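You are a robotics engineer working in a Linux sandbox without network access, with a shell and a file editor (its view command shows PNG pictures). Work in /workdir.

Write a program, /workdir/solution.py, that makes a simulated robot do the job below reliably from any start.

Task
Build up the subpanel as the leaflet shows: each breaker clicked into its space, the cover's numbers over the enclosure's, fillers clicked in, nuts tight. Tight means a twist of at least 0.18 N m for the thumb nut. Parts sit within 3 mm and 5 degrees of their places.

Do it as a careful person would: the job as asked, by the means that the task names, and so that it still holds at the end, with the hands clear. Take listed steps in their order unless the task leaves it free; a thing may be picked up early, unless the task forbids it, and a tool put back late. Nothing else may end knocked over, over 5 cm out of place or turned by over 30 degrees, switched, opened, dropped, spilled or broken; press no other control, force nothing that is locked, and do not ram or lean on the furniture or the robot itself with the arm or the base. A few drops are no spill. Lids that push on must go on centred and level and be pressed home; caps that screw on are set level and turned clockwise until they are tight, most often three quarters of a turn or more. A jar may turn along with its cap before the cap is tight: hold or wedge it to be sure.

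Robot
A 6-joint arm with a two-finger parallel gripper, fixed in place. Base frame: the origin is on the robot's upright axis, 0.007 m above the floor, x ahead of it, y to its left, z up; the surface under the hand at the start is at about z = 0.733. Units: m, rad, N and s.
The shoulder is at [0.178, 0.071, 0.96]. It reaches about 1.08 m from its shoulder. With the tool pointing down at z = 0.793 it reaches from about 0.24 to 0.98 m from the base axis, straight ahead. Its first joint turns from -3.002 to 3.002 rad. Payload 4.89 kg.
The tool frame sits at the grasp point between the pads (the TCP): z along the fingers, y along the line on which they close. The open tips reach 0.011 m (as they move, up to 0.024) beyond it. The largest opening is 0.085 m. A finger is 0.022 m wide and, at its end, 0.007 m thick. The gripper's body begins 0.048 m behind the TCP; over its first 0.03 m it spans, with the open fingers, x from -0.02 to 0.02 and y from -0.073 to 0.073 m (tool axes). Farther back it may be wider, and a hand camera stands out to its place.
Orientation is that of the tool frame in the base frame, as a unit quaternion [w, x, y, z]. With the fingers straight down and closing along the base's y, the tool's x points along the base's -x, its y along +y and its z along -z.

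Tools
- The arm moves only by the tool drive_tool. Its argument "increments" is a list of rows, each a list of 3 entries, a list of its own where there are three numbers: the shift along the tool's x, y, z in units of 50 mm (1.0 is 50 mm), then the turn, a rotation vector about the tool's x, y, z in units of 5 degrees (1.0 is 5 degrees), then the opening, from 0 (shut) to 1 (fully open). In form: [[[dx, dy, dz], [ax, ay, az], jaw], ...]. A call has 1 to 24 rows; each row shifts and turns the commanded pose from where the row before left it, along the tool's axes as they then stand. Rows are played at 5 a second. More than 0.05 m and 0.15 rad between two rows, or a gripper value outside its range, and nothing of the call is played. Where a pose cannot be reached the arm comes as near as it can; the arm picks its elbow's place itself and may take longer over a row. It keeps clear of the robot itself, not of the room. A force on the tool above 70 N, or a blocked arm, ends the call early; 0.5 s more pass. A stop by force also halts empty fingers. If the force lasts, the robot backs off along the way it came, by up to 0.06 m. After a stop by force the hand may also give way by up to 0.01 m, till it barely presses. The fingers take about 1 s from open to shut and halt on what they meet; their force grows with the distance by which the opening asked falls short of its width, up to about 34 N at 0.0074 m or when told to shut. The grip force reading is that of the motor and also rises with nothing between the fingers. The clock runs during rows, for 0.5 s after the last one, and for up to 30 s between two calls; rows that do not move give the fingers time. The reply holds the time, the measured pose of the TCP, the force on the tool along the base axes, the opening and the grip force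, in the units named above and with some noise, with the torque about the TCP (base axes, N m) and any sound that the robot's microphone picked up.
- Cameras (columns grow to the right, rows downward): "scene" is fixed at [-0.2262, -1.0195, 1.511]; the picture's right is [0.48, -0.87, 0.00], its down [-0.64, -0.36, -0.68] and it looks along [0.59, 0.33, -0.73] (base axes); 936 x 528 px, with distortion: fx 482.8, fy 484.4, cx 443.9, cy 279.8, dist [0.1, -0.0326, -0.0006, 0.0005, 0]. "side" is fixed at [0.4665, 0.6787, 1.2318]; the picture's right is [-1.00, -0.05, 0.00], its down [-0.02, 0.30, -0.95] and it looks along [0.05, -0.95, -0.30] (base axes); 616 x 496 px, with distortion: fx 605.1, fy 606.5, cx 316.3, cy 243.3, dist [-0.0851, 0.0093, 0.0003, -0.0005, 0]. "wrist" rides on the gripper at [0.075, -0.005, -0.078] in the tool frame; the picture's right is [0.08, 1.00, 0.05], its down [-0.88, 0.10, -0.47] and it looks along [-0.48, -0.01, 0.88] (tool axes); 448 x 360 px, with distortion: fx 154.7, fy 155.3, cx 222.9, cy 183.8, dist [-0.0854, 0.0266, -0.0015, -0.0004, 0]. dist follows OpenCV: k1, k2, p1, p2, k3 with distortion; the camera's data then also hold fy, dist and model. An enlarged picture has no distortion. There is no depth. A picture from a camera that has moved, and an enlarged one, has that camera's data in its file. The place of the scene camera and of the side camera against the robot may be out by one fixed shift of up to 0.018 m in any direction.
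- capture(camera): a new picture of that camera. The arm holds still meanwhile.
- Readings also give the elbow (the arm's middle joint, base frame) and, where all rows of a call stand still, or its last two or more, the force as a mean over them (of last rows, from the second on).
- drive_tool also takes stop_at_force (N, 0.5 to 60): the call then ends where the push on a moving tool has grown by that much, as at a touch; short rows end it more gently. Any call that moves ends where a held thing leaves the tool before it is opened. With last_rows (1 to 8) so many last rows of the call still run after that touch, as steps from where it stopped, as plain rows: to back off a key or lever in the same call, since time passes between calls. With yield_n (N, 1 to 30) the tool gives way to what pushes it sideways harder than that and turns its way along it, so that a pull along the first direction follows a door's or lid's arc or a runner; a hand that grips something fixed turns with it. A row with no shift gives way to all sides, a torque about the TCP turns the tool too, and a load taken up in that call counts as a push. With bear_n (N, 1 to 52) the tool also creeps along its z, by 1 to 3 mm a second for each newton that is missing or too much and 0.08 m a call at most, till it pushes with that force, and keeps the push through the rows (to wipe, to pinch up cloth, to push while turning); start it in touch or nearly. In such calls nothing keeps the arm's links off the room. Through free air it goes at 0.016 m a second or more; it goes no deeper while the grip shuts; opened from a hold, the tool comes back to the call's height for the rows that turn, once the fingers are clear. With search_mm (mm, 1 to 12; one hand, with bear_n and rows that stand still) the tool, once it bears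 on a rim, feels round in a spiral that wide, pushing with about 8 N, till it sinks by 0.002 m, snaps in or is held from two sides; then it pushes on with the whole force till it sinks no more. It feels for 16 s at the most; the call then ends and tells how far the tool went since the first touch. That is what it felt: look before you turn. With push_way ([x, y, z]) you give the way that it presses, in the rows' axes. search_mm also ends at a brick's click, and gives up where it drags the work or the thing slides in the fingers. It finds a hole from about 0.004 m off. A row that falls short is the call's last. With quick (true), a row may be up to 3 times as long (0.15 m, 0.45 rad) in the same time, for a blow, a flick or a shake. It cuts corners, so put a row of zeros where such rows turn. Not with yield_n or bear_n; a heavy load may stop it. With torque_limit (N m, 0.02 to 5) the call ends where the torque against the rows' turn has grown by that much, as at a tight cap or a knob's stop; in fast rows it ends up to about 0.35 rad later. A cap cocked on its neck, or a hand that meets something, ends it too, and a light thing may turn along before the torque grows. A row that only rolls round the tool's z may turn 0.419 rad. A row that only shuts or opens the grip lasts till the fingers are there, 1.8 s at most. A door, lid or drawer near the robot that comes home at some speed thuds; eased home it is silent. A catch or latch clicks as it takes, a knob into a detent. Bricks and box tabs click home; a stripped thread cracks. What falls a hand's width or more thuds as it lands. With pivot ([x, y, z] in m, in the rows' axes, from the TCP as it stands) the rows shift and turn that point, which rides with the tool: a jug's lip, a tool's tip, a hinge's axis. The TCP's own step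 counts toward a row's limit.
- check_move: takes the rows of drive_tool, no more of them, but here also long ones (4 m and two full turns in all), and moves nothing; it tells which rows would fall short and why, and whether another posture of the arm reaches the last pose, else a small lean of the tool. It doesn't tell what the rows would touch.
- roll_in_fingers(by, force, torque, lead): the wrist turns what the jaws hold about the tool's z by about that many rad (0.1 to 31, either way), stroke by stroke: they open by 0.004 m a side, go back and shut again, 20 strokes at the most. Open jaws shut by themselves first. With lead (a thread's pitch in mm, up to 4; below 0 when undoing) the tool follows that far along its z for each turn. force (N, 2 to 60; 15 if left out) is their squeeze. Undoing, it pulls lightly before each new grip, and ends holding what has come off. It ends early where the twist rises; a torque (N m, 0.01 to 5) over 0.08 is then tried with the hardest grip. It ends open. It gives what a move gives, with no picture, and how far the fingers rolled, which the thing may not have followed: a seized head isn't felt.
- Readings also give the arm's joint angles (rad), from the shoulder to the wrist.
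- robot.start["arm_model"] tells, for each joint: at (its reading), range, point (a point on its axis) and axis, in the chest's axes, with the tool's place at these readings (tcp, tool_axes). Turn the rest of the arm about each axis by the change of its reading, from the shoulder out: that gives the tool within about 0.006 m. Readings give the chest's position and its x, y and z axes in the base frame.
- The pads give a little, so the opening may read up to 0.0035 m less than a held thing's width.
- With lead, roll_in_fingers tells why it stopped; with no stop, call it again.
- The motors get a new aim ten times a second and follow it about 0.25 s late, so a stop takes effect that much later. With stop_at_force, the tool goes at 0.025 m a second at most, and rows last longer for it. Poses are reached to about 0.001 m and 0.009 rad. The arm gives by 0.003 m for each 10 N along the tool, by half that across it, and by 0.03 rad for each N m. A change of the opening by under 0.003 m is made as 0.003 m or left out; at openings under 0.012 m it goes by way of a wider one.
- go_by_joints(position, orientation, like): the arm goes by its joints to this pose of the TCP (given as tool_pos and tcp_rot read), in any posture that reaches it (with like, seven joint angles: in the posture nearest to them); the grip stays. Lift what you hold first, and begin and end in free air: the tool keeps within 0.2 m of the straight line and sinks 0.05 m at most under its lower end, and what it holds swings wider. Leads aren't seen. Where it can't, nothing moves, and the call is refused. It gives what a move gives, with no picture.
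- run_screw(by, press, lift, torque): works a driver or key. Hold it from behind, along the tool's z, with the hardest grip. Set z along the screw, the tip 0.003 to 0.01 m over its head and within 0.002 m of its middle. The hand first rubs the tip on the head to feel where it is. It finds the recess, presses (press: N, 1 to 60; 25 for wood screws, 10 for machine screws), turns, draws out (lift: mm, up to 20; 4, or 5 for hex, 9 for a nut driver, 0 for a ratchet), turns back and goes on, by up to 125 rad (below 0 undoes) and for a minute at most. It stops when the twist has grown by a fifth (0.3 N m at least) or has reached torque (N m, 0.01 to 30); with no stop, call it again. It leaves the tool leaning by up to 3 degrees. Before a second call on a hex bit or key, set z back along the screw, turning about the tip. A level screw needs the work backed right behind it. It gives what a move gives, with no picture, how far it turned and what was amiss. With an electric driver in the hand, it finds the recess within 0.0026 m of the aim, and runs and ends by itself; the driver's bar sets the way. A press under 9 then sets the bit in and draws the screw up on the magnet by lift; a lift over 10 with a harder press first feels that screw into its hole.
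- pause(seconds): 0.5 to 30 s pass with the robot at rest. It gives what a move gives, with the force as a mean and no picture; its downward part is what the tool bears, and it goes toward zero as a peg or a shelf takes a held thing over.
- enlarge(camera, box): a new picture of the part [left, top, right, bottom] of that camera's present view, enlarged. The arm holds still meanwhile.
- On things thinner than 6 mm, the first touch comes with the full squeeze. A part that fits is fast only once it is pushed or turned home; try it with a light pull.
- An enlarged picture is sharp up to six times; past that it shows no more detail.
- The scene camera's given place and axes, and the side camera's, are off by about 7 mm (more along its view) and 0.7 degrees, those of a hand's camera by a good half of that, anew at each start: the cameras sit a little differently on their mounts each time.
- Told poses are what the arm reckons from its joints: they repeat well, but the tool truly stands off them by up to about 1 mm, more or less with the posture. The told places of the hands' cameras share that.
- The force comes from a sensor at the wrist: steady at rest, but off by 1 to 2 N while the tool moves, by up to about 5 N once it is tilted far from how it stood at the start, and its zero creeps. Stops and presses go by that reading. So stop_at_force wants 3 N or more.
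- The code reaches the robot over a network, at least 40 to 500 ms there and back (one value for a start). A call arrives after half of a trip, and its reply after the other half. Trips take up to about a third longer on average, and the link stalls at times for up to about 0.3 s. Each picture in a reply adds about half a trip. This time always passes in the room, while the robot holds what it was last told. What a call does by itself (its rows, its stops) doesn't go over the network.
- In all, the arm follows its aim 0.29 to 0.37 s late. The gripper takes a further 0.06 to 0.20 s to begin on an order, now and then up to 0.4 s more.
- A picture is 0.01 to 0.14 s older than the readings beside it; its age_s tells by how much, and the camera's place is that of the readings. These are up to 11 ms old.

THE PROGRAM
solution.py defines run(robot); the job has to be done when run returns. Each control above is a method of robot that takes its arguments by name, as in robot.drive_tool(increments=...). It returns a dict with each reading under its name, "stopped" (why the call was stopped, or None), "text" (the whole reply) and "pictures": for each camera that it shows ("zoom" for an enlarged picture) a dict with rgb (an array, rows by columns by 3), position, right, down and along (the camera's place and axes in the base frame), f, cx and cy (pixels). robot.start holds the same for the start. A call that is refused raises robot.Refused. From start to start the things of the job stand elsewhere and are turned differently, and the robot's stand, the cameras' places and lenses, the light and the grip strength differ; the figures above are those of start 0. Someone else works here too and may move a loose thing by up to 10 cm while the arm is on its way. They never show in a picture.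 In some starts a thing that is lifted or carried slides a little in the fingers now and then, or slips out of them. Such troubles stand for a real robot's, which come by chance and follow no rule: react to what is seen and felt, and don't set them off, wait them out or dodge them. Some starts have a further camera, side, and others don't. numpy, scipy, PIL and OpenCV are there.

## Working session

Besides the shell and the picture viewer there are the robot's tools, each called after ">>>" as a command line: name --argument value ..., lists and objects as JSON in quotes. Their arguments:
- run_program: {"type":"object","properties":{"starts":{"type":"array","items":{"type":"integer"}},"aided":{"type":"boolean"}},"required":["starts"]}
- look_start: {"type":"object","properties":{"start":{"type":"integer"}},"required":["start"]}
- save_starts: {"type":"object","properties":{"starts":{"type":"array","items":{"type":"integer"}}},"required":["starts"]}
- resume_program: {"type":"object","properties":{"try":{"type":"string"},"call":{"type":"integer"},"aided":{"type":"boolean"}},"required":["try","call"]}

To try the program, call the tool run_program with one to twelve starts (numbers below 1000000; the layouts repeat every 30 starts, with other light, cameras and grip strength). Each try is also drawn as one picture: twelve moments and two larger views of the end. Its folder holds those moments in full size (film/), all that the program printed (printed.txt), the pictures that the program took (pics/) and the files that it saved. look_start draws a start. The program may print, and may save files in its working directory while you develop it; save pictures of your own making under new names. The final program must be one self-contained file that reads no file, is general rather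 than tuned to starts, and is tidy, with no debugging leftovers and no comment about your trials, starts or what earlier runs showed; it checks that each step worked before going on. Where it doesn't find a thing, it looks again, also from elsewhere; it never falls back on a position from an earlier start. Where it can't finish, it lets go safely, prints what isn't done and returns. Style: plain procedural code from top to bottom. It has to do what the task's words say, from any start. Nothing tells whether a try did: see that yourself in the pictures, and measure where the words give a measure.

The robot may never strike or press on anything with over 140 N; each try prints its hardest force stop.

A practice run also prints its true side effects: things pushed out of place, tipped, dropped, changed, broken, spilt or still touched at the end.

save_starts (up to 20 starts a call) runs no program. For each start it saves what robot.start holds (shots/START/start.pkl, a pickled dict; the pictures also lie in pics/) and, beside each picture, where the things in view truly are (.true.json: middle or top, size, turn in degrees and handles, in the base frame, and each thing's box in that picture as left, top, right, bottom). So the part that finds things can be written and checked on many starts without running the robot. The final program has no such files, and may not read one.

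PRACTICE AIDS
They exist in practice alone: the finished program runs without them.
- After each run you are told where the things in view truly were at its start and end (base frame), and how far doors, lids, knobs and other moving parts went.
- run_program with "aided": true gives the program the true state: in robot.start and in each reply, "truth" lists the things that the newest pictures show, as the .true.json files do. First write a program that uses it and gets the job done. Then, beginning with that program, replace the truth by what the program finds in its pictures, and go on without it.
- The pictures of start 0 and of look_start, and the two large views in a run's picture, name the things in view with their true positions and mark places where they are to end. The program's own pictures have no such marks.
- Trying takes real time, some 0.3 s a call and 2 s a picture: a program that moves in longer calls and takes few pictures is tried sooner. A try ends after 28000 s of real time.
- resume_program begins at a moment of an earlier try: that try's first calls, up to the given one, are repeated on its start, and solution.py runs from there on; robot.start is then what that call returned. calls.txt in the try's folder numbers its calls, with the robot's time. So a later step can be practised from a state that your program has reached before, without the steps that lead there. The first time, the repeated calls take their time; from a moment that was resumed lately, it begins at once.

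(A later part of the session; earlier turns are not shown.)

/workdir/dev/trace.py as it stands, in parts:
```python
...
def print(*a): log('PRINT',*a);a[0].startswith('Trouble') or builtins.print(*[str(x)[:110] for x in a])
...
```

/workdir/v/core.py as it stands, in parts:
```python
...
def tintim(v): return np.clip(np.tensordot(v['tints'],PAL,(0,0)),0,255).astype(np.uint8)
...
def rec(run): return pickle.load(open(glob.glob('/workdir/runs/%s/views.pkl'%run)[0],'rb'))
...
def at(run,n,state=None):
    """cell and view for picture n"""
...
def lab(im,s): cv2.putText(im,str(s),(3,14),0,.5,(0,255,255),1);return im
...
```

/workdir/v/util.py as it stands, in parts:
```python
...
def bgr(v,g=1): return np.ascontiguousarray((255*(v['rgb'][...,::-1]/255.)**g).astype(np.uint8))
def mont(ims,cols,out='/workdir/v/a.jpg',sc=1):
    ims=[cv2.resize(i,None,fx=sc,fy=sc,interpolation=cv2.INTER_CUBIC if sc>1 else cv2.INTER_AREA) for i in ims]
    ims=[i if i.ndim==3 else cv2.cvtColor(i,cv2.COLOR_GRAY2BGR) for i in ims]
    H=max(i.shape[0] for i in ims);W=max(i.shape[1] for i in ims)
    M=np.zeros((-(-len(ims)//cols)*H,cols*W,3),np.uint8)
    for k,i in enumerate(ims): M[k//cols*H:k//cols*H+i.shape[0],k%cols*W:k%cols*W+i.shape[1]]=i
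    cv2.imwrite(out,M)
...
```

```bash
cd /workdir; cat src/70_fit.py src/80_rescue.py src/90_run.py dev/trace.py dev/drop.py v/core.py
```

```text
# ---------------------------------------------------------------- fitting

TIGHT = 0.34            # N m, with a good margin over the twist that is asked
FIRM = 58               # N, the hardest press
RUN_DOWN = 24           # rad; a nut that resists before it has turned so far is not down yet


def bring_over_seat(cell, job):
    """Carry the held part over its seat, measure both, and return the tool's pose with the part home."""
    held, kind = cell["held"], job["kind"]
    spin, seat, boxes = seating(cell, job, held["grip"]), seat_of(cell, job), cell["shapes"][kind]["boxes"]
    rise = max(cell["table"] + HOVER - seat[2, 3], 0.03)
    travel(cell, within_reach(cell["arm"], shift(rise * Z) @ seat @ spin @ held["grip"]["pose"]))
    points = apply(cell["tool"] @ held["in hand"], bounds(boxes, 0.015))
    views = [look(cell, points if kind in POLES else np.vstack([points, apply(seat, bounds(boxes))]))]
    measure_held(cell, views[0])
    if kind != "cover":
        views.append(look(cell, apply(seat, corners([box(0.2, 0.12, 0)]))))
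        views = [screened(view, [(cell["tool"] @ held["in hand"], boxes)]) for view in views]
        measure_panel(cell, views, job["onto"], [4])
    if kind == "nut":
        measure_stud(cell, views[0], job)
    if kind not in POLES or norm(seat_of(cell, job)[:3, 3] - seat[:3, 3]) > 2 * MM:
        seat = seat_of(cell, job)
    return seat @ spin @ inv(held["in hand"])


def press_home(cell):
    """Press down in small steps until the part clicks, then ease off."""
    for _ in range(14):
        if cell["clicked"] or cell["reading"]["contact_force"][2] > FIRM:
            break
        drive(cell, [shift(-3 * MM * Z) @ cell["aim"]])
    drive(cell, [shift((cell["tool"][2, 3] - cell["aim"][2, 3]) * Z) @ cell["aim"]], step=0.005)
    return cell["clicked"]


def set_in(cell, job, home):
    """Lower the held part into its seat, feeling round for it where it lands on a rim."""
    kind, axes = job["kind"], seat_of(cell, job)[:3, :3]
    clear, entered, force = {"cover": (22, 7, 7), "filler": (10, 3.3, 5), "nut": (20, 11, 5)}.get(kind, (17, 7, 12))
    aside = 3 * MM * axes[:, 0] * (kind in POLES or kind == "filler")
    drive(cell, [within_reach(cell["arm"], shift(aside + (cell["aim"][2, 3] - home[2, 3]) * Z) @ home)])
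    if drive(cell, [shift(aside + clear * MM * Z) @ home], step=0.004, stop_at_force=6)["stopped"]:
        raise RuntimeError("it met something above its seat")
    cell["clicked"] = False
    for offset in grid(0 * Z, 2.7 * MM, 1.3 * MM):
        tool = shift(axes @ offset + aside / 6) @ home
        settle(cell, shift(clear * MM * Z) @ tool)
        if touch_down(cell, tool, force) < entered * MM:
            if kind in ("cover", "nut") or press_home(cell):
                return tool
        drive(cell, [shift(clear * MM * Z) @ tool], step=0.006)
    raise RuntimeError("it would not go into its seat")


def free_rolls(cell, home):
    """The longest run of wrist angles through which the hand can turn about a stud."""
    room, hand, now = obstacles(cell, [the(cell, "leaflet")]), hand_balls(cell, 0.04) + [0, 0, 0, 0.002], posture_of(cell["arm"], home)[5]
    runs = itertools.groupby(np.linspace(-2.8, 2.8, 29), lambda roll: is_free(cell, room, [home @ turn((roll - now) * Z)], hand))
    return np.array(max((list(run) for free, run in runs if free), key=len)) - now


def stroke(cell, start, rolls, idle):
    """Turn the gripped nut through the rolls, in short steps once it resists; return the angle and the twist reached."""
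    angle, twist, wary = rolls[0], 0.0, 2
    while twist < TIGHT and angle < rolls[-1] - 0.15:
        angles = [angle + 0.05] if wary else np.arange(angle, rolls[-1], 0.12)[1:25]
        poses = [start @ nudge([0, 0, (a - rolls[0]) * LEAD, 0, 0, a]) for a in angles]
        reply = drive(cell, poses) if wary else drive(cell, poses, torque_limit=0.2)
        twist = reply["ft_torque"][2] - idle["ft_torque"][2]
        angle = max(angle, rolls[0] + reply["joint angles"][6] - idle["joint angles"][6]) if reply["stopped"] else angles[-1]
        wary = 4 if reply["stopped"] or twist > 0.12 else max(wary - 1, 0)
    return angle - rolls[0], twist


def tighten(cell, job, home):
    """Run the nut down its stud stroke by stroke, until it is tight."""
    rolls, grip = free_rolls(cell, home), cell["held"]["grip"]
    for _ in range(int(60 / np.ptp(rolls)) + 2):
        set_gap(cell, grip["opening"])
        start = shift((MM + max(4 * MM - job["turned"] * LEAD, 0)) * Z) @ home
        drive(cell, swing_path(cell["arm"], cell["aim"], start @ turn(rolls[0] * Z)))
        idle = cell["reading"]
        set_gap(cell, 0)
        if not is_holding(cell, grip):
            raise RuntimeError("it fell off its stud")
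        push = np.subtract(cell["reading"]["contact_force"], idle["contact_force"]) * [1, 1, 0]
        home, start = (shift(np.clip(push * 0.12, -1.5, 1.5) * MM) @ pose for pose in (home, start))
        angle, twist = stroke(cell, start, rolls, idle)
        job["turned"] += angle
        if twist >= TIGHT and job["turned"] > RUN_DOWN:
            return
    set_gap(cell, grip["opening"])
    raise RuntimeError("it would not run down and tighten")


def studs_in_reach(cell, cover):
    """Whether the hand could stand upright over every free stud with the cover at this pose."""
    places = [apply(cover @ job["seat"], cell["grips"]["nut"][0]["pose"][:3, 3]) + 0.03 * Z for job in cell["jobs"]]
    return all(spare_reach(cell["arm"], hand_pose(place, bearing_of(cell, place))) > 0.015 for place in places)


def lies_in_seat(cell, thing, job):
    offset = inv(seat_of(cell, job)) @ thing["pose"]
    facing = {"nut": 1, "filler": abs(offset[0, 0])}.get(job["kind"], offset[0, 0])
    return thing["kind"] == job["kind"] and min(facing, offset[2, 2]) > 0.995 and norm(offset[:3, 3] / [3, 3, 8]) < MM


def carry_on(cell, thing, job):
    """Grip a part that was left in its seat, press it home, and return the tool's pose with the part home."""
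    thing["pose"] = seat_of(cell, job)
    grip = next((grip for grip in possible_grips(cell, thing) if grip["final"]), None)
    if not grip:
        raise RuntimeError("no way to grip it was found")
    hover_for(cell, thing, grip)
    take_hold(cell, thing, grip)
    if job["kind"] not in ("cover", "nut"):
        cell["clicked"] = False
        press_home(cell)
    return thing["pose"] @ grip["spin"] @ grip["pose"]


def do_job(cell, job):
    kind, left = job["kind"], [thing for thing in cell["things"] if lies_in_seat(cell, thing, job)]
    if left:
        home = carry_on(cell, left[0], job)
    else:
        if kind == "nut" and seating(cell, job, cell["grips"]["nut"][0]) is None:
            shift_panel(cell, partial(studs_in_reach, cell))
        fetch(cell, job)
        home, job["turned"] = set_in(cell, job, bring_over_seat(cell, job)), 0.0
    if kind == "nut":
        tighten(cell, job, home)
    let_go(cell)
    cell["things"].append(dict(kind=kind, pose=seat_of(cell, job), fitted=True))
    cell["jobs"].pop(0)
    check_panel(cell)


# ---------------------------------------------------------------- after a mishap

def raise_hand(cell):
    rise = max(cell["table"] + 0.18 - cell["aim"][2, 3], 0)
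    drive(cell, [within_reach(cell["arm"], shift(share * rise * Z) @ cell["aim"]) for share in (0.5, 1)], step=0.01)


def empty_hand(cell):
    """Put back what the hand holds, or note where a cover was lost, and raise the hand."""
    held = cell["held"]
    if held and is_holding(cell, held["grip"]):
        try:
            raise_hand(cell)
            put_down(cell, held["from"])
        except RuntimeError as trouble:
            print(f"Trouble putting the {held['kind']} back: {trouble}")
    if cell["held"] and held["kind"] == "cover":
        pose = cell["tool"] @ held["in hand"]
        cell["things"].append({**held, "pose": shift([*pose[:2, 3], cell["table"]]) @ turn(heading(pose[:3, 0]) * Z)})
    let_go(cell)
    raise_hand(cell)


def set_straight(cell, thing, variant):
    """Take a part off what it lies on and put it on the table; each variant favours other grips."""
    grips = sorted(possible_grips(cell, thing), key=lambda grip: (thing["pose"] @ grip["spin"] @ grip["pose"])[2, 2])
    grips = grips[variant % max(len(grips), 1):]
    finals = [grip for grip in cell["grips"][thing["kind"]] if grip["final"]]
    plan = grips and ((grips[0], thing["from"]) if "from" in thing else resting_place(cell, thing, grips, finals))
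    if not plan:
        raise RuntimeError(f"the {thing['kind']} lies where it can't be gripped")
    grip, thing["from"] = plan
    hover_for(cell, thing, grip)
    pick_up(cell, thing, grip)
    put_down(cell, thing["from"])


def missing_parts(cell):
    wanted = Counter(job["kind"] for job in cell["jobs"] if job["kind"] in SMALL)
    return list((wanted - Counter(thing["kind"] for thing in cell["things"] if not thing.get("fitted"))).elements())


def look_again(cell, variant):
    """Find all things anew, since any of them may have been moved, and clear away those that have fallen onto others."""
    views, job = survey_table(cell, variant), cell["jobs"][0]
    cell["things"] = [thing for thing in cell["things"] if thing.get("fitted") or thing["kind"] not in SMALL]
    relocate(cell, views, "leaflet")
    if job["kind"] == "cover":
        find_loose_cover(cell, views)
    else:
        relocate(cell, views, "cover")
    if lies_in_seat(cell, the(cell, "cover"), job):
        return
    if the(cell, "cover").get("askew"):
        set_straight(cell, the(cell, "cover"), variant)
        views = survey_table(cell, variant)
    if not the(cell, "cover").get("fitted"):
        relocate(cell, views, "enclosure")
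    check_panel(cell)
    find_parts(cell, views, 0.7)
    if variant % 2:
        cell["things"] = [thing for thing in cell["things"] if thing.get("fitted") or thing["kind"] not in SMALL
                          or thing["kind"] != job["kind"]]
    if missing_parts(cell):
        more = circle_round(cell, apply(the(cell, "enclosure")["pose"], corners([box(0.24, 0.14, (0, 0.1))])))
        for kind in missing_parts(cell):
            find_fallen(cell, views + more, kind)
        find_parts(cell, views, 0.42)
    for thing in sorted((thing for thing in cell["things"] if thing.get("askew")), key=lambda thing: -thing["pose"][2, 3]):
        if not lies_in_seat(cell, thing, job):
            set_straight(cell, thing, variant)
            check_panel(cell)


# ---------------------------------------------------------------- the job

def set_up(robot):
    """All that the program knows, in one dictionary."""
    cell = dict(robot=robot, arm=measure_arm(robot.start), correction=np.eye(4), gap=OPEN, table=0.74,
                things=[], jobs=None, held=None, clicked=False, ground=np.zeros((0, 3)))
    take_reading(cell, robot.start)
    cell["aim"] = cell["tool"]
    cell["mount"] = inv(cell["tool"]) @ camera_pose(robot.start["pictures"]["wrist"])
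    set_size(cell, MM)
    return cell


def run(robot):
    cell, failures = set_up(robot), 0
    while cell["jobs"] != [] and failures < 7:
        try:
            if cell["jobs"] is None:
                take_stock(cell, failures)
            else:
                if failures:
                    look_again(cell, failures - 1)
                do_job(cell, cell["jobs"][0])
            failures = 0
        except (RuntimeError, robot.Refused) as trouble:
            failures += 1
            print(f"Trouble with the {cell['jobs'][0]['kind'] if cell['jobs'] else 'survey'}: {trouble}")
            empty_hand(cell)
    print("Not done:", [job["kind"] for job in cell["jobs"] or []])


# ---- development tracing
import pickle,builtins,sys,traceback,time as _t
np.set_printoptions(precision=1,suppress=True,linewidth=200)
LOG=[];CELL={};FRAMES=[]
def log(*a):
    c=CELL.get('c')
    with open('log.txt','a') as f: builtins.print('%5.0f'%(c['reading']['time_s'] if c else 0),*a,file=f)
def print(*a): log('PRINT',*a);a[0].startswith('Trouble') or builtins.print(*[str(x)[:110] for x in a])
def snap(cell): return {k:([dict(t) for t in v] if k=='things' else dict(v) if k in('held','sought') and v else list(v) if k=='jobs' and v else v) for k,v in cell.items() if k not in('robot','shapes','marks','grips','stances','reading')}
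_mv=make_view
def make_view(cell,picture):
    f=sys._getframe(2);tag=f.f_code.co_name
    if tag=='circle_round' and cell['jobs']: tag='fallen'
    p=dict(picture);p['rgb']=cv2.imencode('.png',p['rgb'])[1]
    LOG.append(dict(picture=p,gap=cell['reading']['finger_gap'],tag=tag,state=snap(cell),truth=CELL.get('truth')))
    v=_mv(cell,picture);v['n']=len(LOG)-1;return v
class Spy:
    def __init__(s,r): s.r=r;s.n=0
    def __getattr__(s,k):
        a=getattr(s.r,k)
        if k in('start','Refused'): return a
        def call(**o):
            r=a(**o);s.n+=1
            if r.get('truth'): CELL['truth']=r['truth']
            if r.get('heard') or (r.get('stopped') and not('stop_at_force' in o or 'torque_limit' in o)): log('  call',s.n,'heard',r.get('heard'),'stopped',r.get('stopped'))
            if 'tool_pos' in r:
                with open('moves.txt','a') as f: builtins.print(s.n,'%.0f'%r['time_s'],sys._getframe(2).f_code.co_name,np.array(r['tool_pos'])*1e3,'F',np.array(r['contact_force']),'T',np.array(r['ft_torque'])*100,'gap %.1f'%(r['finger_gap']*1e3),(r['stopped'] or '')[:40],r.get('heard') or '',file=f)
            return r
        return call
_su=set_up
def set_up(robot):
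    CELL['c']=_su(robot);return CELL['c']
def P(p): return '%s h%.1f up%s'%(p[:3,3]*1e3,heading(p[:3,1])/DEG-90,p[2,:3]) if p is not None else None
def D(a,b): return '%s %s'%((inv(a)@b)[:3,3]*1e3,turn_between(a,b)/DEG)
def G(g): return 'w%.0f z%s'%(g['width']*1e3,g['pose'][:3,2])
SHOW=dict(
 find_large=lambda l:(l['kind'],'%.2f'%l['score']),
 calibrate=lambda l:('%.2f'%l['share'],l['numbers'][:3]*1e3,'unit %.4f table %.4f'%(l['cell']['unit']*1e3,l['cell']['table']),P(l['enclosure']['pose'])),
 read_leaflet=lambda l:('%.2f'%l['score'],''.join(k[0] for k in l['row'])),
 find_parts=lambda l:['%s%.2f'%(t['kind'][0],t['score']) for t in l['cell']['things'] if 'score' in t],
 fit_freely=lambda l:(l['kind'],len(l['views']),l['place']*1e3,np.array([f[1] for f in l['found']])*100),
 as_it_lies=lambda l:(l['kind'],l['askew'],P(inv(the(l['cell'],'enclosure')['pose'])@l['pose'])),
 find_loose_cover=lambda l:('%.2f'%l['share'],),
 measure_stud=lambda l:('%.2f'%l['share'],D(l['seat'],l['pose'])),
 locate=lambda l:(l['kind'],l['extra'],'sh %.2f sc %.2f'%(l['share'],l['score']),D(l['known'],l['pose'])),
 measure_panel=lambda l:(l['kind'],'sh %.2f'%l['share'],P(l['pose'])),
 measure_held=lambda l:('sh %.2f'%l['share'],l['numbers'][:3]*1e3,l['numbers'][3:]/DEG,'tilted %.2f'%l['tilted'][1],l['tilted'][0][3:]/DEG),
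 close_on=lambda l:(l['thing']['kind'],P(l['thing']['pose']),G(l['grip']),'gap %.1f'%(l['cell']['reading']['finger_gap']*1e3)),
 touch_down=lambda l:('%.1f'%((l['cell']['tool'][2,3]-l['tool'][2,3])*1e3),np.array(l['cell']['reading']['contact_force'])),
 press_home=lambda l:(l['cell']['clicked'],l['_']),
 put_down=lambda l:(P(l['pose']),),slide=lambda l:(P(l['pose']),),
 tighten=lambda l:('turned %.1f twist %.2f'%(l['job']['turned'],l['twist']),),
 do_job=lambda l:(l['kind'],'left',len(l['cell']['jobs']),'=========='))
def _tracer(frame,event,arg):
    if frame.f_code.co_name not in SHOW: return None
    frame.f_trace_lines=False
    def local(fr,ev,a):
        if ev=='return':
            try: o=SHOW[fr.f_code.co_name](fr.f_locals)
            except Exception as e: o=('?',repr(e))
            log(fr.f_code.co_name,'v%d c%d'%(len(LOG)-1,CELL['c']['robot'].n),*o)
        return local
    return local
_run=run
def run(robot):
    sys.settrace(_tracer)
    try: _run(Spy(robot))
    except Exception: log(traceback.format_exc());builtins.print('CRASH',traceback.format_exc()[-150:])
    sys.settrace(None)
    pickle.dump(dict(log=LOG,start=dict(robot.start),end=snap(CELL['c'])),open('views.pkl','wb'))
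KEYS=[(0.39, -0.3), (0.49, -0.34), (0.33, 0.37), (0.35, 0.25), (0.47, 0.27), (0.59, -0.22), (0.03, 0.49), (0.6, 0.2), (0.31, 0.56), (0.55, 0.12), (0.5, 0.25), (0.43, 0.26), (0.46, -0.33), (0.48, -0.06), (0.39, 0.36), (0.56, 0.06), (0.52, 0.14), (0.5, 0.31), (0.42, -0.3), (0.52, -0.28), (0.37, -0.51), (0.46, -0.26), (0.45, 0.21), (0.39, -0.27), (0.52, 0.11), (0.27, -0.47), (0.55, 0.12), (0.56, -0.02), (0.45, 0.04), (0.61, -0.1)]
def layout(): return int(norm(np.array(KEYS)-CELL['c']['robot'].start['tool_pos'][:2],axis=1).argmin())

# ---- development: forced drops, then views of where the part fell
DICE=np.random.default_rng(int(_t.time()*1e3)%100000);DROPPED=[]
def want_drop(cell,goal):
    k=cell['held']['kind'];n=len(cell['jobs'])
    return layout() in WHERE and sys._getframe(2).f_code.co_name=='bring_over_seat' and n not in DROPPED and DICE.random()<DROP.get(k,DROP['b'])
_travel=travel
def travel(cell,goal):
    if not(cell['held'] and want_drop(cell,goal)): return _travel(cell,goal)
    DROPPED.append(len(cell['jobs']))
    way=(cell['aim'][:3,3]-goal[:3,3])*[1,1,0];way*=min(DICE.uniform(0,.25 if cell['held']['kind']=='cover' else .13)/norm(way),1)
    try: _travel(cell,within_reach(cell['arm'],slid(goal,[*way[:2],DICE.normal()*norm(way)*5])))
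    except RuntimeError as e:
        if 'clear way' not in str(e): raise
        return _travel(cell,goal)
    set_gap(cell,cell['reading']['finger_gap']+.012);log('FORCED DROP',cell['held']['kind'],(inv(the(cell,'enclosure')['pose'])@cell['tool'])[:2,3]*1e3)
    raise RuntimeError('forced drop')
DROP=dict(b=.35,cover=.6,filler=.6,nut=.5)
WHERE=(21,23,25,27,29,3,4)
import glob
exec(''.join(open(f).read() for f in sorted(glob.glob('/workdir/src/[0-9]*.py'))))
import pickle
from util import mont,bgr
def mk(v):
    rgb=v['rgb']
    return dict(rgb=rgb,tone=cv2.GaussianBlur((rgb.astype(np.float32)/255)**.7,(0,0),.7),pose=make_pose(np.c_[v['right'],v['down'],v['along']],v['position']),f=v['f'],centre=np.array([v['cx'],v['cy']])-.5,screens=[])
def draw(view,items,sc=2,g=.6,im=None,col=(0,255,0)):
    if im is None: im=cv2.resize(bgr(view,g),None,fx=sc,fy=sc,interpolation=cv2.INTER_CUBIC)
    for shape,pose in items:
        eye=apply(inv(pose),view['pose'][:3,3])
        P=outline(shape,eye,max(norm(eye),.08)/view['f']*4)[0];P=apply(pose,P);P=P[in_sight(view,P)]
        for u in project(view,P): cv2.circle(im,tuple((((u+.5)*sc-.5)*16).astype(int)),12,col,-1,cv2.LINE_AA,4)
    return im
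np.set_printoptions(precision=2,suppress=True,linewidth=200)
class R: pass
def tr(st,name): return [t for t in st if name in t['name']]
def tpose(t): return shift([*t['centre'][:2],t['foot_top_z'][0]])@turn(t['yaw']*DEG*Z)
def load(path):
    import truth,re
    d=pickle.load(open(path+'/views.pkl','rb'));r=R();r.start=d['start'];cell=set_up(r);views=[]
    for l in d['log']:
        cell['reading']={'finger_gap':l['gap']};v=make_view(cell,l['picture']);v['rgb']=l['picture']['rgb'];v['tag']=l['tag'];v['tool']=l['tool'];views.append(v)
    return cell,views,truth.things(int(re.findall(r'start(\d+)',path)[0])%30)
RUNS=sorted(glob.glob('/workdir/runs/00[78]_*'))
PAL=np.array([[60,90,130],[0,0,0],[200,200,200],[55,55,55],[90,90,90],[0,0,0],[0,0,255],[255,80,0],[0,255,255],[0,255,0]])
def tintim(v): return np.clip(np.tensordot(v['tints'],PAL,(0,0)),0,255).astype(np.uint8)
def true_refs(views,T):
    S=[v for v in views if v['tag']=='survey'];E=tpose(tr(T,'encl')[0]);z=E[2,3];u=tr(T,'encl')[0]['size'][0]/360
    def feat(P): return tint_of(np.vstack([sample(v['colours'],project(v,P)[None])[0][in_sight(v,P)] for v in S]))
    g=np.random.default_rng(0)
    C=np.array([t['centre'] for t in T]);P=C[g.integers(len(C),size=3000)]+g.normal(0,.06,(3000,3));P[:,2]=z
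    return np.median(feat(P),0),np.median(feat(apply(E,np.array([[s*168,y,62] for s in SIDES for y in range(-40,40,5)])*u)),0)
def calibrated(p):
    r=pickle.load(open('/workdir/v/cal1.pkl','rb'))[p];cell,views,T=load(p);n=r['n']
    cell['correction']=nudge(n[:6]);cell['mount']=cell['mount']@cell['correction'];cell['unit']=norm(r['E'][:3,0])*MM;cell['table']=r['E'][2,3]
    cell['wood'],cell['grey']=true_refs(views,T)
    for v in views: v['pose']=v['told']@cell['correction'];sort_tints(v,cell['wood'],cell['grey'])
    for k in 'EC': cell[k]=shift(r[k][:3,3])@turn(heading(r[k][:3,0])*Z)
    cell['shapes']=make_shapes(cell['unit']);cell['marks']=make_marks(cell['unit'])
    return cell,views,T
from scipy.optimize import least_squares
import functools
@functools.lru_cache(4)
def rec(run): return pickle.load(open(glob.glob('/workdir/runs/%s/views.pkl'%run)[0],'rb'))
@functools.lru_cache(8)
def sized(u):
    c={};set_size(c,u);return c
def at(run,n,state=None):
    """cell and view for picture n"""
    d=rec(run);l=d['log'][n];r=R();r.start=d['start']
    st=l['state'] if state is None else d['end'] if state=='end' else d['log'][state]['state']
    cell={**st,**sized(st['unit']),'robot':r,'reading':{'finger_gap':l['gap']},'tool':l['state']['tool']}
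    cell['things']=[dict(t) for t in cell['things']]
    g=cell.get('ground',np.zeros((0,3)));cell['ground']=ConvexHull(g[:,0]).equations if g.ndim==3 else g
    p=dict(l['picture']);p['rgb']=cv2.imdecode(p['rgb'],1);v=make_view(cell,p);v['rgb']=p['rgb'];v['tag']=l['tag'];v['truth']=l['truth'];v['n']=n
    return cell,v
def tags(run,tag): return [i for i,l in enumerate(rec(run)['log']) if l['tag']==tag]
def items(cell): return [(cell['shapes'][t['kind']],t['pose']) for t in cell['things'] if t['kind']!='camera']
def lab(im,s): cv2.putText(im,str(s),(3,14),0,.5,(0,255,255),1);return im
import sys
def runs(pats): return [r.split('/')[-1] for a in pats for r in sorted(glob.glob('/workdir/runs/'+a)) if glob.glob(r+'/views.pkl')]
def spy(name,call):
    """locals of function name at return"""
    out={}
    def t(f,e,a):
        if f.f_code.co_name!=name:return
        f.f_trace_lines=False
        def loc(fr,ev,a):
            if ev=='return': out.update(fr.f_locals)
            return loc
        return loc
    sys.settrace(t)
    try: out['ret']=call()
    except RuntimeError as e: out['err']=str(e)
    finally: sys.settrace(None)
    return out
def target(cell,v):
    L=[t for t in cell['things'] if t['kind'] in cell['grips'] and not t.get('fitted')]
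    return min(L,key=lambda t:norm(project(v,apply(t['pose'],bounds(cell['shapes'][t['kind']]['boxes']).mean(0)))-[224,180]))
def surveys(run):
    """(cell, views) for each table survey, with the state that followed it"""
    T=tags(run,'survey');N=len(rec(run)['log']);G=[list(g) for _,g in itertools.groupby(enumerate(T),lambda e:e[1]-e[0])]
    for g in G:
        g=[n for _,n in g]
        if len(g)<11: continue
        g=g[-11:];s=next((n for n in range(g[-1]+1,N) if rec(run)['log'][n]['tag'] not in('circle_enclosure','circle_round','read_leaflet')),'end')
        V=[at(run,n,s) for n in g];yield V[0][0],[v for _,v in V]
def fallen_sets(run):
    T=tags(run,'fallen');G=[[n for _,n in g] for _,g in itertools.groupby(enumerate(T),lambda e:e[1]-e[0])]
    return [g[i:i+16] for g in G for i in range(0,len(g),16)]
```

```bash
cd /workdir; for k in 22 23; do echo "== $k"; head -16 runs/019_start$k/log.txt | cut -c1-200; done; for k in 21 25; do echo "== $k"; head -16 runs/019_start$k/log.txt | cut -c1-200; done; echo; grep -h calibrate runs/019*/log.txt | cut -c1-120 | grep -v Trouble | awk '{print $1,$5,$0}' | cut -c1-120 | head -30; echo == 27; tail -12 runs/019_start27/log.txt | cut -c1-200; tail -3 runs/019_start27/calls.txt | cut -c1-200; cat runs/019_start27/printed.txt
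```

```text
== 22
    8 find_large v2 c6 enclosure 0.71
   32 find_large v13 c28 cover 0.64
   32 find_large v13 c28 leaflet 0.65
   59 calibrate v21 c44 0.31 [-7.4  3.8 12.3] unit 1.0000 table 0.7400 [439.3 -79.1 736. ] h-88.1 up[0.  0.  1.2]
   59 PRINT Trouble with the survey: the camera could not be calibrated on the enclosure
   77 find_large v24 c54 enclosure 0.67
  100 find_large v35 c76 cover 0.65
  100 find_large v35 c76 leaflet 0.61
  128 calibrate v43 c92 0.27 [ 3.8  4.2 -4.1] unit 1.0000 table 0.7400 [ 433.6 -184.3  733. ] h-89.2 up[0.  0.  1.2]
  128 PRINT Trouble with the survey: the camera could not be calibrated on the enclosure
  150 find_large v46 c102 enclosure 0.68
  173 find_large v57 c124 cover 0.65
  173 find_large v57 c124 leaflet 0.63
  200 calibrate v65 c140 0.31 [-4.7 -7.7 -2.4] unit 1.0000 table 0.7400 [ 437.4 -180.7  738.2] h88.3 up[0.  0.  1.2]
  200 PRINT Trouble with the survey: the camera could not be calibrated on the enclosure
  219 find_large v68 c150 enclosure 0.70
== 23
    8 find_large v2 c6 enclosure 0.71
   33 find_large v13 c28 cover 0.68
   33 find_large v13 c28 leaflet 0.61
   61 calibrate v21 c44 0.22 [  5.6 -11.5   7.8] unit 1.0000 table 0.7400 [449.6 -86.8 747.4] h-90.8 up[0.  0.  1.2]
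   61 PRINT Trouble with the survey: the camera could not be calibrated on the enclosure
   80 find_large v24 c54 enclosure 0.67
  105 find_large v35 c76 cover 0.68
  105 find_large v35 c76 leaflet 0.57
  135 calibrate v43 c92 0.33 [ -3.2   1.9 -15.9] unit 1.0000 table 0.7400 [ 448.8 -153.4  739. ] h85.6 up[0. 0. 1.]
  135 PRINT Trouble with the survey: the camera could not be calibrated on the enclosure
  158 find_large v46 c102 enclosure 0.68
  183 find_large v57 c124 cover 0.72
  183 find_large v57 c124 leaflet 0.64
  210 calibrate v65 c140 0.22 [ 0.8 10.7 -1.1] unit 1.0000 table 0.7400 [ 432.5 -194.5  736.8] h85.3 up[0.  0.  1.2]
  210 PRINT Trouble with the survey: the camera could not be calibrated on the enclosure
  231 find_large v68 c150 enclosure 0.69
== 21
    7 find_large v2 c6 enclosure 0.72
   36 find_large v13 c28 cover 0.68
   36 find_large v13 c28 leaflet 0.52
   67 calibrate v21 c44 0.86 [ 0.3 -5.6 -2.2] unit 1.0702 table 0.7486 [ 753.8 -264.8  748.6] h77.3 up[0. 0. 1.]
   96 read_leaflet v22 c46 0.83 ggrrbyybrbff
   96 find_parts v22 c46 g0.78 r0.85 r0.84 r0.82 b0.87 b0.87 b0.86 y0.85 y0.83 n0.82 n0.80 n0.77 n0.77 f0.92 f0.81
  120 locate v23 c48 green 0.018 sh 0.94 sc 0.86 [0.  0.7 3.4] [ 1.6  0.  -0. ]
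  120 do_job v23 c48 green left 16 ==========
  120 PRINT Trouble with the green: no way to grip it was found
  172 measure_panel v35 c78 enclosure sh 0.90 [ 752.9 -265.2  748.6] h-102.8 up[0. 0. 1.]
  172 find_parts v35 c78 g0.78 r0.85 r0.85 r0.83 b0.88 b0.87 b0.86 y0.84 y0.84 n0.81 n0.80 n0.80 n0.77 f0.92 f0.82
  199 locate v36 c81 green 0.018 sh 0.95 sc 0.86 [ 0.  -1.2  2.9] [ 0.7  0.  -0. ]
  199 do_job v36 c81 green left 16 ==========
  199 PRINT Trouble with the green: no way to grip it was found
  243 measure_panel v48 c109 enclosure sh 0.92 [ 753.6 -264.7  748.6] h-102.7 up[0. 0. 1.]
  243 find_parts v48 c109 g0.78 r0.86 r0.85 r0.83 b0.88 b0.87 b0.85 y0.86 y0.81 n0.87 n0.86 n0.80 n0.72 f0.92 f0.81
== 25
    8 find_large v2 c6 enclosure 0.78
   32 find_large v13 c28 cover 0.76
   32 find_large v13 c28 leaflet 0.65
   58 calibrate v21 c44 0.82 [3.3 1.6 5. ] unit 1.0562 table 0.7315 [ 740.2 -318.   731.5] h-103.1 up[0. 0. 1.]
   85 read_leaflet v22 c46 0.83 ggrrbyybrbff
   85 find_parts v22 c46 g0.81 r0.82 r0.79 r0.77 b0.89 b0.86 b0.86 y0.88 y0.87 n0.92 n0.86 n0.84 n0.83 f0.92 f0.92
  111 locate v23 c48 green 0.018 sh 0.97 sc 0.86 [ 0.  -1.4  3.3] [-0.3 -0.   0. ]
  111 do_job v23 c48 green left 16 ==========
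  111 PRINT Trouble with the green: no way to grip it was found
  159 measure_panel v35 c78 enclosure sh 0.81 [ 740.  -318.1  731.5] h-103.2 up[0. 0. 1.]
  159 find_parts v35 c78 g0.81 r0.82 r0.80 r0.77 b0.88 b0.86 b0.86 y0.87 y0.87 n0.91 n0.84 n0.84 n0.83 f0.92 f0.92
  185 locate v36 c81 green 0.018 sh 0.93 sc 0.85 [ 0.  -2.   3.1] [-0.7 -0.   0. ]
  185 do_job v36 c81 green left 16 ==========
  185 PRINT Trouble with the green: no way to grip it was found
  225 measure_panel v48 c109 enclosure sh 0.86 [ 740.1 -318.2  731.5] h-103.1 up[0. 0. 1.]
  225 find_parts v48 c109 g0.80 r0.82 r0.82 r0.78 b0.88 b0.87 b0.85 y0.88 y0.87 n0.92 n0.91 n0.87 n0.82 f0.93 f0.93

70 0.89    70 calibrate v21 c44 0.89 [ 0.2 -5.  -3.5] unit 0.9865 table 0.7333 [ 841.  -286.6  733.3] h-79.2 up[0. 0. 1.
67 0.86    67 calibrate v21 c44 0.86 [ 0.3 -5.6 -2.2] unit 1.0702 table 0.7486 [ 753.8 -264.8  748.6] h77.3 up[0. 0. 1.]
59 0.31    59 calibrate v21 c44 0.31 [-7.4  3.8 12.3] unit 1.0000 table 0.7400 [439.3 -79.1 736. ] h-88.1 up[0.  0.  1.2
128 0.27   128 calibrate v43 c92 0.27 [ 3.8  4.2 -4.1] unit 1.0000 table 0.7400 [ 433.6 -184.3  733. ] h-89.2 up[0.  0. 
200 0.31   200 calibrate v65 c140 0.31 [-4.7 -7.7 -2.4] unit 1.0000 table 0.7400 [ 437.4 -180.7  738.2] h88.3 up[0.  0. 
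270 0.29   270 calibrate v87 c188 0.29 [ 0.7  1.8 -7. ] unit 1.0000 table 0.7400 [ 423.6 -322.2  742.6] h-89.2 up[0.  0.
341 0.29   341 calibrate v109 c236 0.29 [-0.9  6.1 -3.3] unit 1.0000 table 0.7400 [ 377.7 -297.3  741.9] h49.9 up[0.  0.
411 0.32   411 calibrate v131 c284 0.32 [ 2.   9.  -6.8] unit 1.0000 table 0.7400 [432.7 -10.2 728.1] h-267.3 up[0.  0. 
487 0.28   487 calibrate v153 c332 0.28 [  2.2   5.5 -10.5] unit 1.0000 table 0.7400 [450.3  17.5 736.8] h-264.7 up[0.  
61 0.22    61 calibrate v21 c44 0.22 [  5.6 -11.5   7.8] unit 1.0000 table 0.7400 [449.6 -86.8 747.4] h-90.8 up[0.  0.  
135 0.33   135 calibrate v43 c92 0.33 [ -3.2   1.9 -15.9] unit 1.0000 table 0.7400 [ 448.8 -153.4  739. ] h85.6 up[0. 0.
210 0.22   210 calibrate v65 c140 0.22 [ 0.8 10.7 -1.1] unit 1.0000 table 0.7400 [ 432.5 -194.5  736.8] h85.3 up[0.  0. 
286 0.20   286 calibrate v87 c188 0.20 [ 0.5 -1.3 -4.8] unit 1.0000 table 0.7400 [462.7 301.6 739. ] h-89.1 up[0. 0. 1.]
363 0.24   363 calibrate v109 c236 0.24 [-1.3 16.1  2.5] unit 1.0000 table 0.7400 [464.6 340.  739. ] h-96.9 up[0.  0.  
443 0.21   443 calibrate v131 c285 0.21 [ 5.1 -1.9  8.5] unit 1.0000 table 0.7400 [465.4 -24.3 738. ] h87.6 up[0.  0.  0
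521 0.26   521 calibrate v153 c333 0.26 [ 6.7  4.7 -6.3] unit 1.0000 table 0.7400 [461.8 -62.2 746.1] h87.3 up[0.  0.  1
74 0.95    74 calibrate v21 c44 0.95 [-0.7 -1.   9.9] unit 0.9794 table 0.7427 [748.4 -69.4 742.7] h-84.5 up[0. 0. 1.]
58 0.82    58 calibrate v21 c44 0.82 [3.3 1.6 5. ] unit 1.0562 table 0.7315 [ 740.2 -318.   731.5] h-103.1 up[0. 0. 1.]
80 0.86    80 calibrate v21 c44 0.86 [-1.1 -1.7 -0.8] unit 0.9999 table 0.7420 [ 741.3 -348.6  742. ] h80.5 up[0. 0. 1.]
63 0.85    63 calibrate v21 c44 0.85 [ 3.7 -3.  -0.4] unit 0.9372 table 0.7382 [ 907.2 -166.7  738.2] h-267.3 up[0. 0. 1
60 0.78    60 calibrate v21 c44 0.78 [ 0.1 -2.3 -1.1] unit 0.9644 table 0.7336 [777.9 -28.5 733.6] h-83.9 up[0. 0. 1.]
64 0.69    64 calibrate v21 c44 0.69 [-4.9  3.7  0.3] unit 0.9522 table 0.7308 [ 758.4 -296.6  730.8] h-110.1 up[0. 0. 1
143 0.89   143 calibrate v43 c92 0.89 [ 2.9 -4.3  0.6] unit 0.9458 table 0.7323 [ 747.9 -300.4  732.3] h69.6 up[0. 0. 1.
219 0.89   219 calibrate v65 c140 0.89 [ 3.6 -4.6  0.5] unit 0.9466 table 0.7324 [ 748.  -300.2  732.4] h69.6 up[0. 0. 1
75 0.88    75 calibrate v21 c44 0.88 [ 1.4 -2.9 -1.3] unit 0.9422 table 0.7399 [804.2 -18.5 739.9] h-81.6 up[0. 0. 1.]
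64 0.90    64 calibrate v21 c44 0.90 [-0.6  0.  -4.5] unit 1.0496 table 0.7338 [590.4 162.5 733.8] h-237.3 up[0. 0. 1.]
== 27
  117 locate v23 c48 green 0.018 sh 0.86 sc 0.79 [ 0.  -0.7  4.2] [-2.4 -0.  -0. ]
  130 close_on v23 c55 green [1077.8  234.   761.4] h15.3 up[1. 0. 0.] w67 z[-0.7  0.  -0.7] gap 67.6
  145 touch_down v23 c60 0.2 [-1.4  0.4 -0.3]
  149 put_down v23 c63 [834.9 225.  738.2] h-120.0 up[0. 0. 1.]
  151 locate v24 c65 green 0.018 sh 0.95 sc 0.74 [0.3 0.2 0. ] [ 0.   0.  -0.1]
  159 close_on v24 c69 green [834.9 224.6 738.2] h-120.1 up[0. 0. 1.] w37 z[ 0.  0. -1.] gap 37.7
  164 FORCED DROP green [-146.1   -5.1]
  164 do_job v24 c72 green left 16 ==========
  164 PRINT Trouble with the green: forced drop
  211 measure_panel v36 c101 enclosure sh 0.88 [ 907.2 -167.   738.2] h-87.3 up[0. 0. 1.]
  211 find_parts v36 c101 r0.84 r0.84 r0.83 b0.88 b0.86 b0.85 y0.85 y0.82 n0.93 n0.93 n0.91 n0.88 f0.92 f0.92
  257 fit_freely v44 c118 green 19 [907.2 -95.  800.2] [33.8 15.4 16.3 27.2]
133 287.2 s enlarge
134 289.2 s drive_tool
135 289.3 s enlarge
```

```bash
cd /workdir; cat v/fv.py v/fl.py v/tg.py v/why.sh v/la.py v/truth.py v/util.py; cat build.sh
```

```text
from core import *
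ims=[]
for a in sys.argv[1:]:
  run,ns=a.split(':')
  for n in map(int,ns.split(',')):
    cell,v=at('018_start'+run if '_' not in run else run,n);ims.append(lab(bgr(v,.7),'%s:%d'%(run,n)))
mont(ims,4,sc=.75)
from core import *
for run in runs(sys.argv[1:]):
    d=rec(run);E=the(d['log'][[i for i,l in enumerate(d['log']) if l['tag']=='read_leaflet'][0]]['state'],'enclosure')['pose']
    V=[at(run,n,3) for n in range(3)];cell=V[0][0];views=[v for _,v in V]
    scene = camera_pose(cell["robot"].start["pictures"]["scene"]);middle = apply(scene, (cell["table"] - scene[2, 3]) / scene[2, 2] * Z)
    o=[]
    for size in (.93,1,1.08):
        poses = spread_out(grid(middle, 0.6, 0.03), np.arange(0, 360, 12) * DEG, [make_pose(size*np.eye(3),0)])
        p,s=search(views,cell['marks']['enclosure'],poses,ROUGH);o.append('%.2f %3.0f %.2f|'%(s,norm((p-E)[:2,3])*1e3,norm(p[:3,0])))
    print(run[9:],*o,'%.2f'%(d['end']['unit']*1e3),'%.2f'%norm((middle-E[:3,3])[:2]))
from core import *
import core
ims=[]
for a in sys.argv[1:]:
  run,ns=a.split(':')
  for n in map(int,ns.split(',')):
    cell,v=at(run,n);t=target(cell,v)
    core.look=lambda c,p:v
    l=spy('right_way_round',lambda:locate(cell,t,.018));p=l['ret'][0]
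    ims.append(lab(draw(v,[(cell['shapes'][t['kind']],p)],1,.8),'%d %s up%.0f'%(n,l.get('scores'),p[2,0])))
mont(ims,4,sc=.7)
#!/bin/bash
# why.sh run before after
grep -v "find_parts\|look_again\|do_job\|press_home\|heard snap" /workdir/runs/$1/log.txt | grep -B${2:-3} -A${3:-2} "PRINT Trouble with the ${4:-[a-z]}" | sed 's/stopped in row/R/g; s/; the commanded.*//; s/up\[0. 0. 1.\]//; s/PRINT Trouble with the/!!/; s/measure_//' | tr -s ' ' | cut -c1-125
from core import *
import core,time
for run in runs(sys.argv[1:]):
  for cell,V in list(surveys(run))[1:]:
    if not cell['jobs']: continue
    core.survey_table=lambda c,v:V;core.circle_round=lambda c,p:V;core.check_panel=lambda c:0;core.set_straight=lambda c,t,v:print('straighten',t['kind'])
    for var in (0,1):
        t0=time.time();old=cell['things'];look_again(cell,var)
        print(run,V[0]['n'],cell['jobs'][0]['kind'],missing_parts(cell),['%s%.0f'%(t['kind'][0],100*t.get('score',0)) for t in cell['things'] if t['kind'] in SMALL and not t.get('fitted')],'t%.0f'%(time.time()-t0))
    find_loose_cover(cell,V) if not the(cell,'cover').get('fitted') else 0;print(the(cell,'cover').get('askew'))
import json,glob,pickle,numpy as np
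def things(i):
    T={}
    for f in glob.glob(f'/workdir/shots/{i}/pics/*.true.json'):
        for t in json.load(open(f))['things']:
            T[(t['name'],tuple(t['centre']))]=t
    return list(T.values())
def start(i): return pickle.load(open(f'/workdir/shots/{i}/start.pkl','rb'))
import numpy as np,cv2,pickle
from scipy.spatial.transform import Rotation as Rot
def bgr(v,g=1): return np.ascontiguousarray((255*(v['rgb'][...,::-1]/255.)**g).astype(np.uint8))
def mont(ims,cols,out='/workdir/v/a.jpg',sc=1):
    ims=[cv2.resize(i,None,fx=sc,fy=sc,interpolation=cv2.INTER_CUBIC if sc>1 else cv2.INTER_AREA) for i in ims]
    ims=[i if i.ndim==3 else cv2.cvtColor(i,cv2.COLOR_GRAY2BGR) for i in ims]
    H=max(i.shape[0] for i in ims);W=max(i.shape[1] for i in ims)
    M=np.zeros((-(-len(ims)//cols)*H,cols*W,3),np.uint8)
    for k,i in enumerate(ims): M[k//cols*H:k//cols*H+i.shape[0],k%cols*W:k%cols*W+i.shape[1]]=i
    cv2.imwrite(out,M)
def mkview(v,x=np.zeros(6)):
    C=np.c_[v['right'],v['down'],v['along']]
    return dict(rgb=v['rgb'],at=v['position']+C@x[:3],axes=C@Rot.from_rotvec(x[3:6]).as_matrix(),f=v['f'],c=np.array([v['cx'],v['cy']])-.5)
def pr(v,P):
    q=(P-v['at'])@v['axes'];return v['f']*q[...,:2]/q[...,2:]+v['c']
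def rect(v,o,ex,ey,xr,yr,ppm,s=1,g=.6,grid=10):
    """plane picture, nominal mm"""
    X,Y=np.meshgrid(np.arange(xr[0],xr[1],1/ppm),np.arange(yr[1],yr[0],-1/ppm))
    u=pr(v,o+(X[...,None]*ex+Y[...,None]*ey)*s/1000).astype(np.float32)
    im=cv2.remap(bgr(v,g),u[...,0],u[...,1],cv2.INTER_CUBIC)
    for x in range(-(-xr[0]//grid)*grid,xr[1],grid):
        cv2.putText(im,str(x),(int((x-xr[0])*ppm)-8,10),0,.35,(0,255,255),1)
        for y in range(-(-yr[0]//grid)*grid,yr[1],grid):
            cv2.drawMarker(im,(int(round((x-xr[0])*ppm)),int(round((yr[1]-y)*ppm))),(0,255,0),0,4,1)
    for y in range(-(-yr[0]//grid)*grid,yr[1],grid): cv2.putText(im,str(y),(0,int((yr[1]-y)*ppm)+4),0,.35,(0,255,255),1)
    return im
#!/bin/bash
# build.sh [dev files...]
cd /workdir; cat src/[0-9]*.py "$@" > solution.py; python3 -m py_compile solution.py
```

```bash
cd /workdir/v; export OMP_NUM_THREADS=1; python3 - <<'E'
from core import *
ims=[]
for run in ('019_start22','019_start23'):
    for n in (0,1,2):
        cell,v=at(run,n,3);ims.append(lab(bgr(v,.8),run[-2:]+':%d'%n))
    s=rec(run)['start']['pictures']['scene']['rgb'];ims.append(cv2.resize(s[...,::-1],(448,253)))
    for n in (0,1,2):
        cell,v=at(run,n,3);ims.append(tintim(v))
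    ims.append(np.zeros((5,5,3),np.uint8))
    print(cell['wood'],cell['grey'])
mont(ims,4,sc=.75)
E
```

```text
[-0.41  0.13  0.49] [-0.41  0.01  0.17]
[-0.5   0.2   0.48] [-0.5   0.08  0.16]
```

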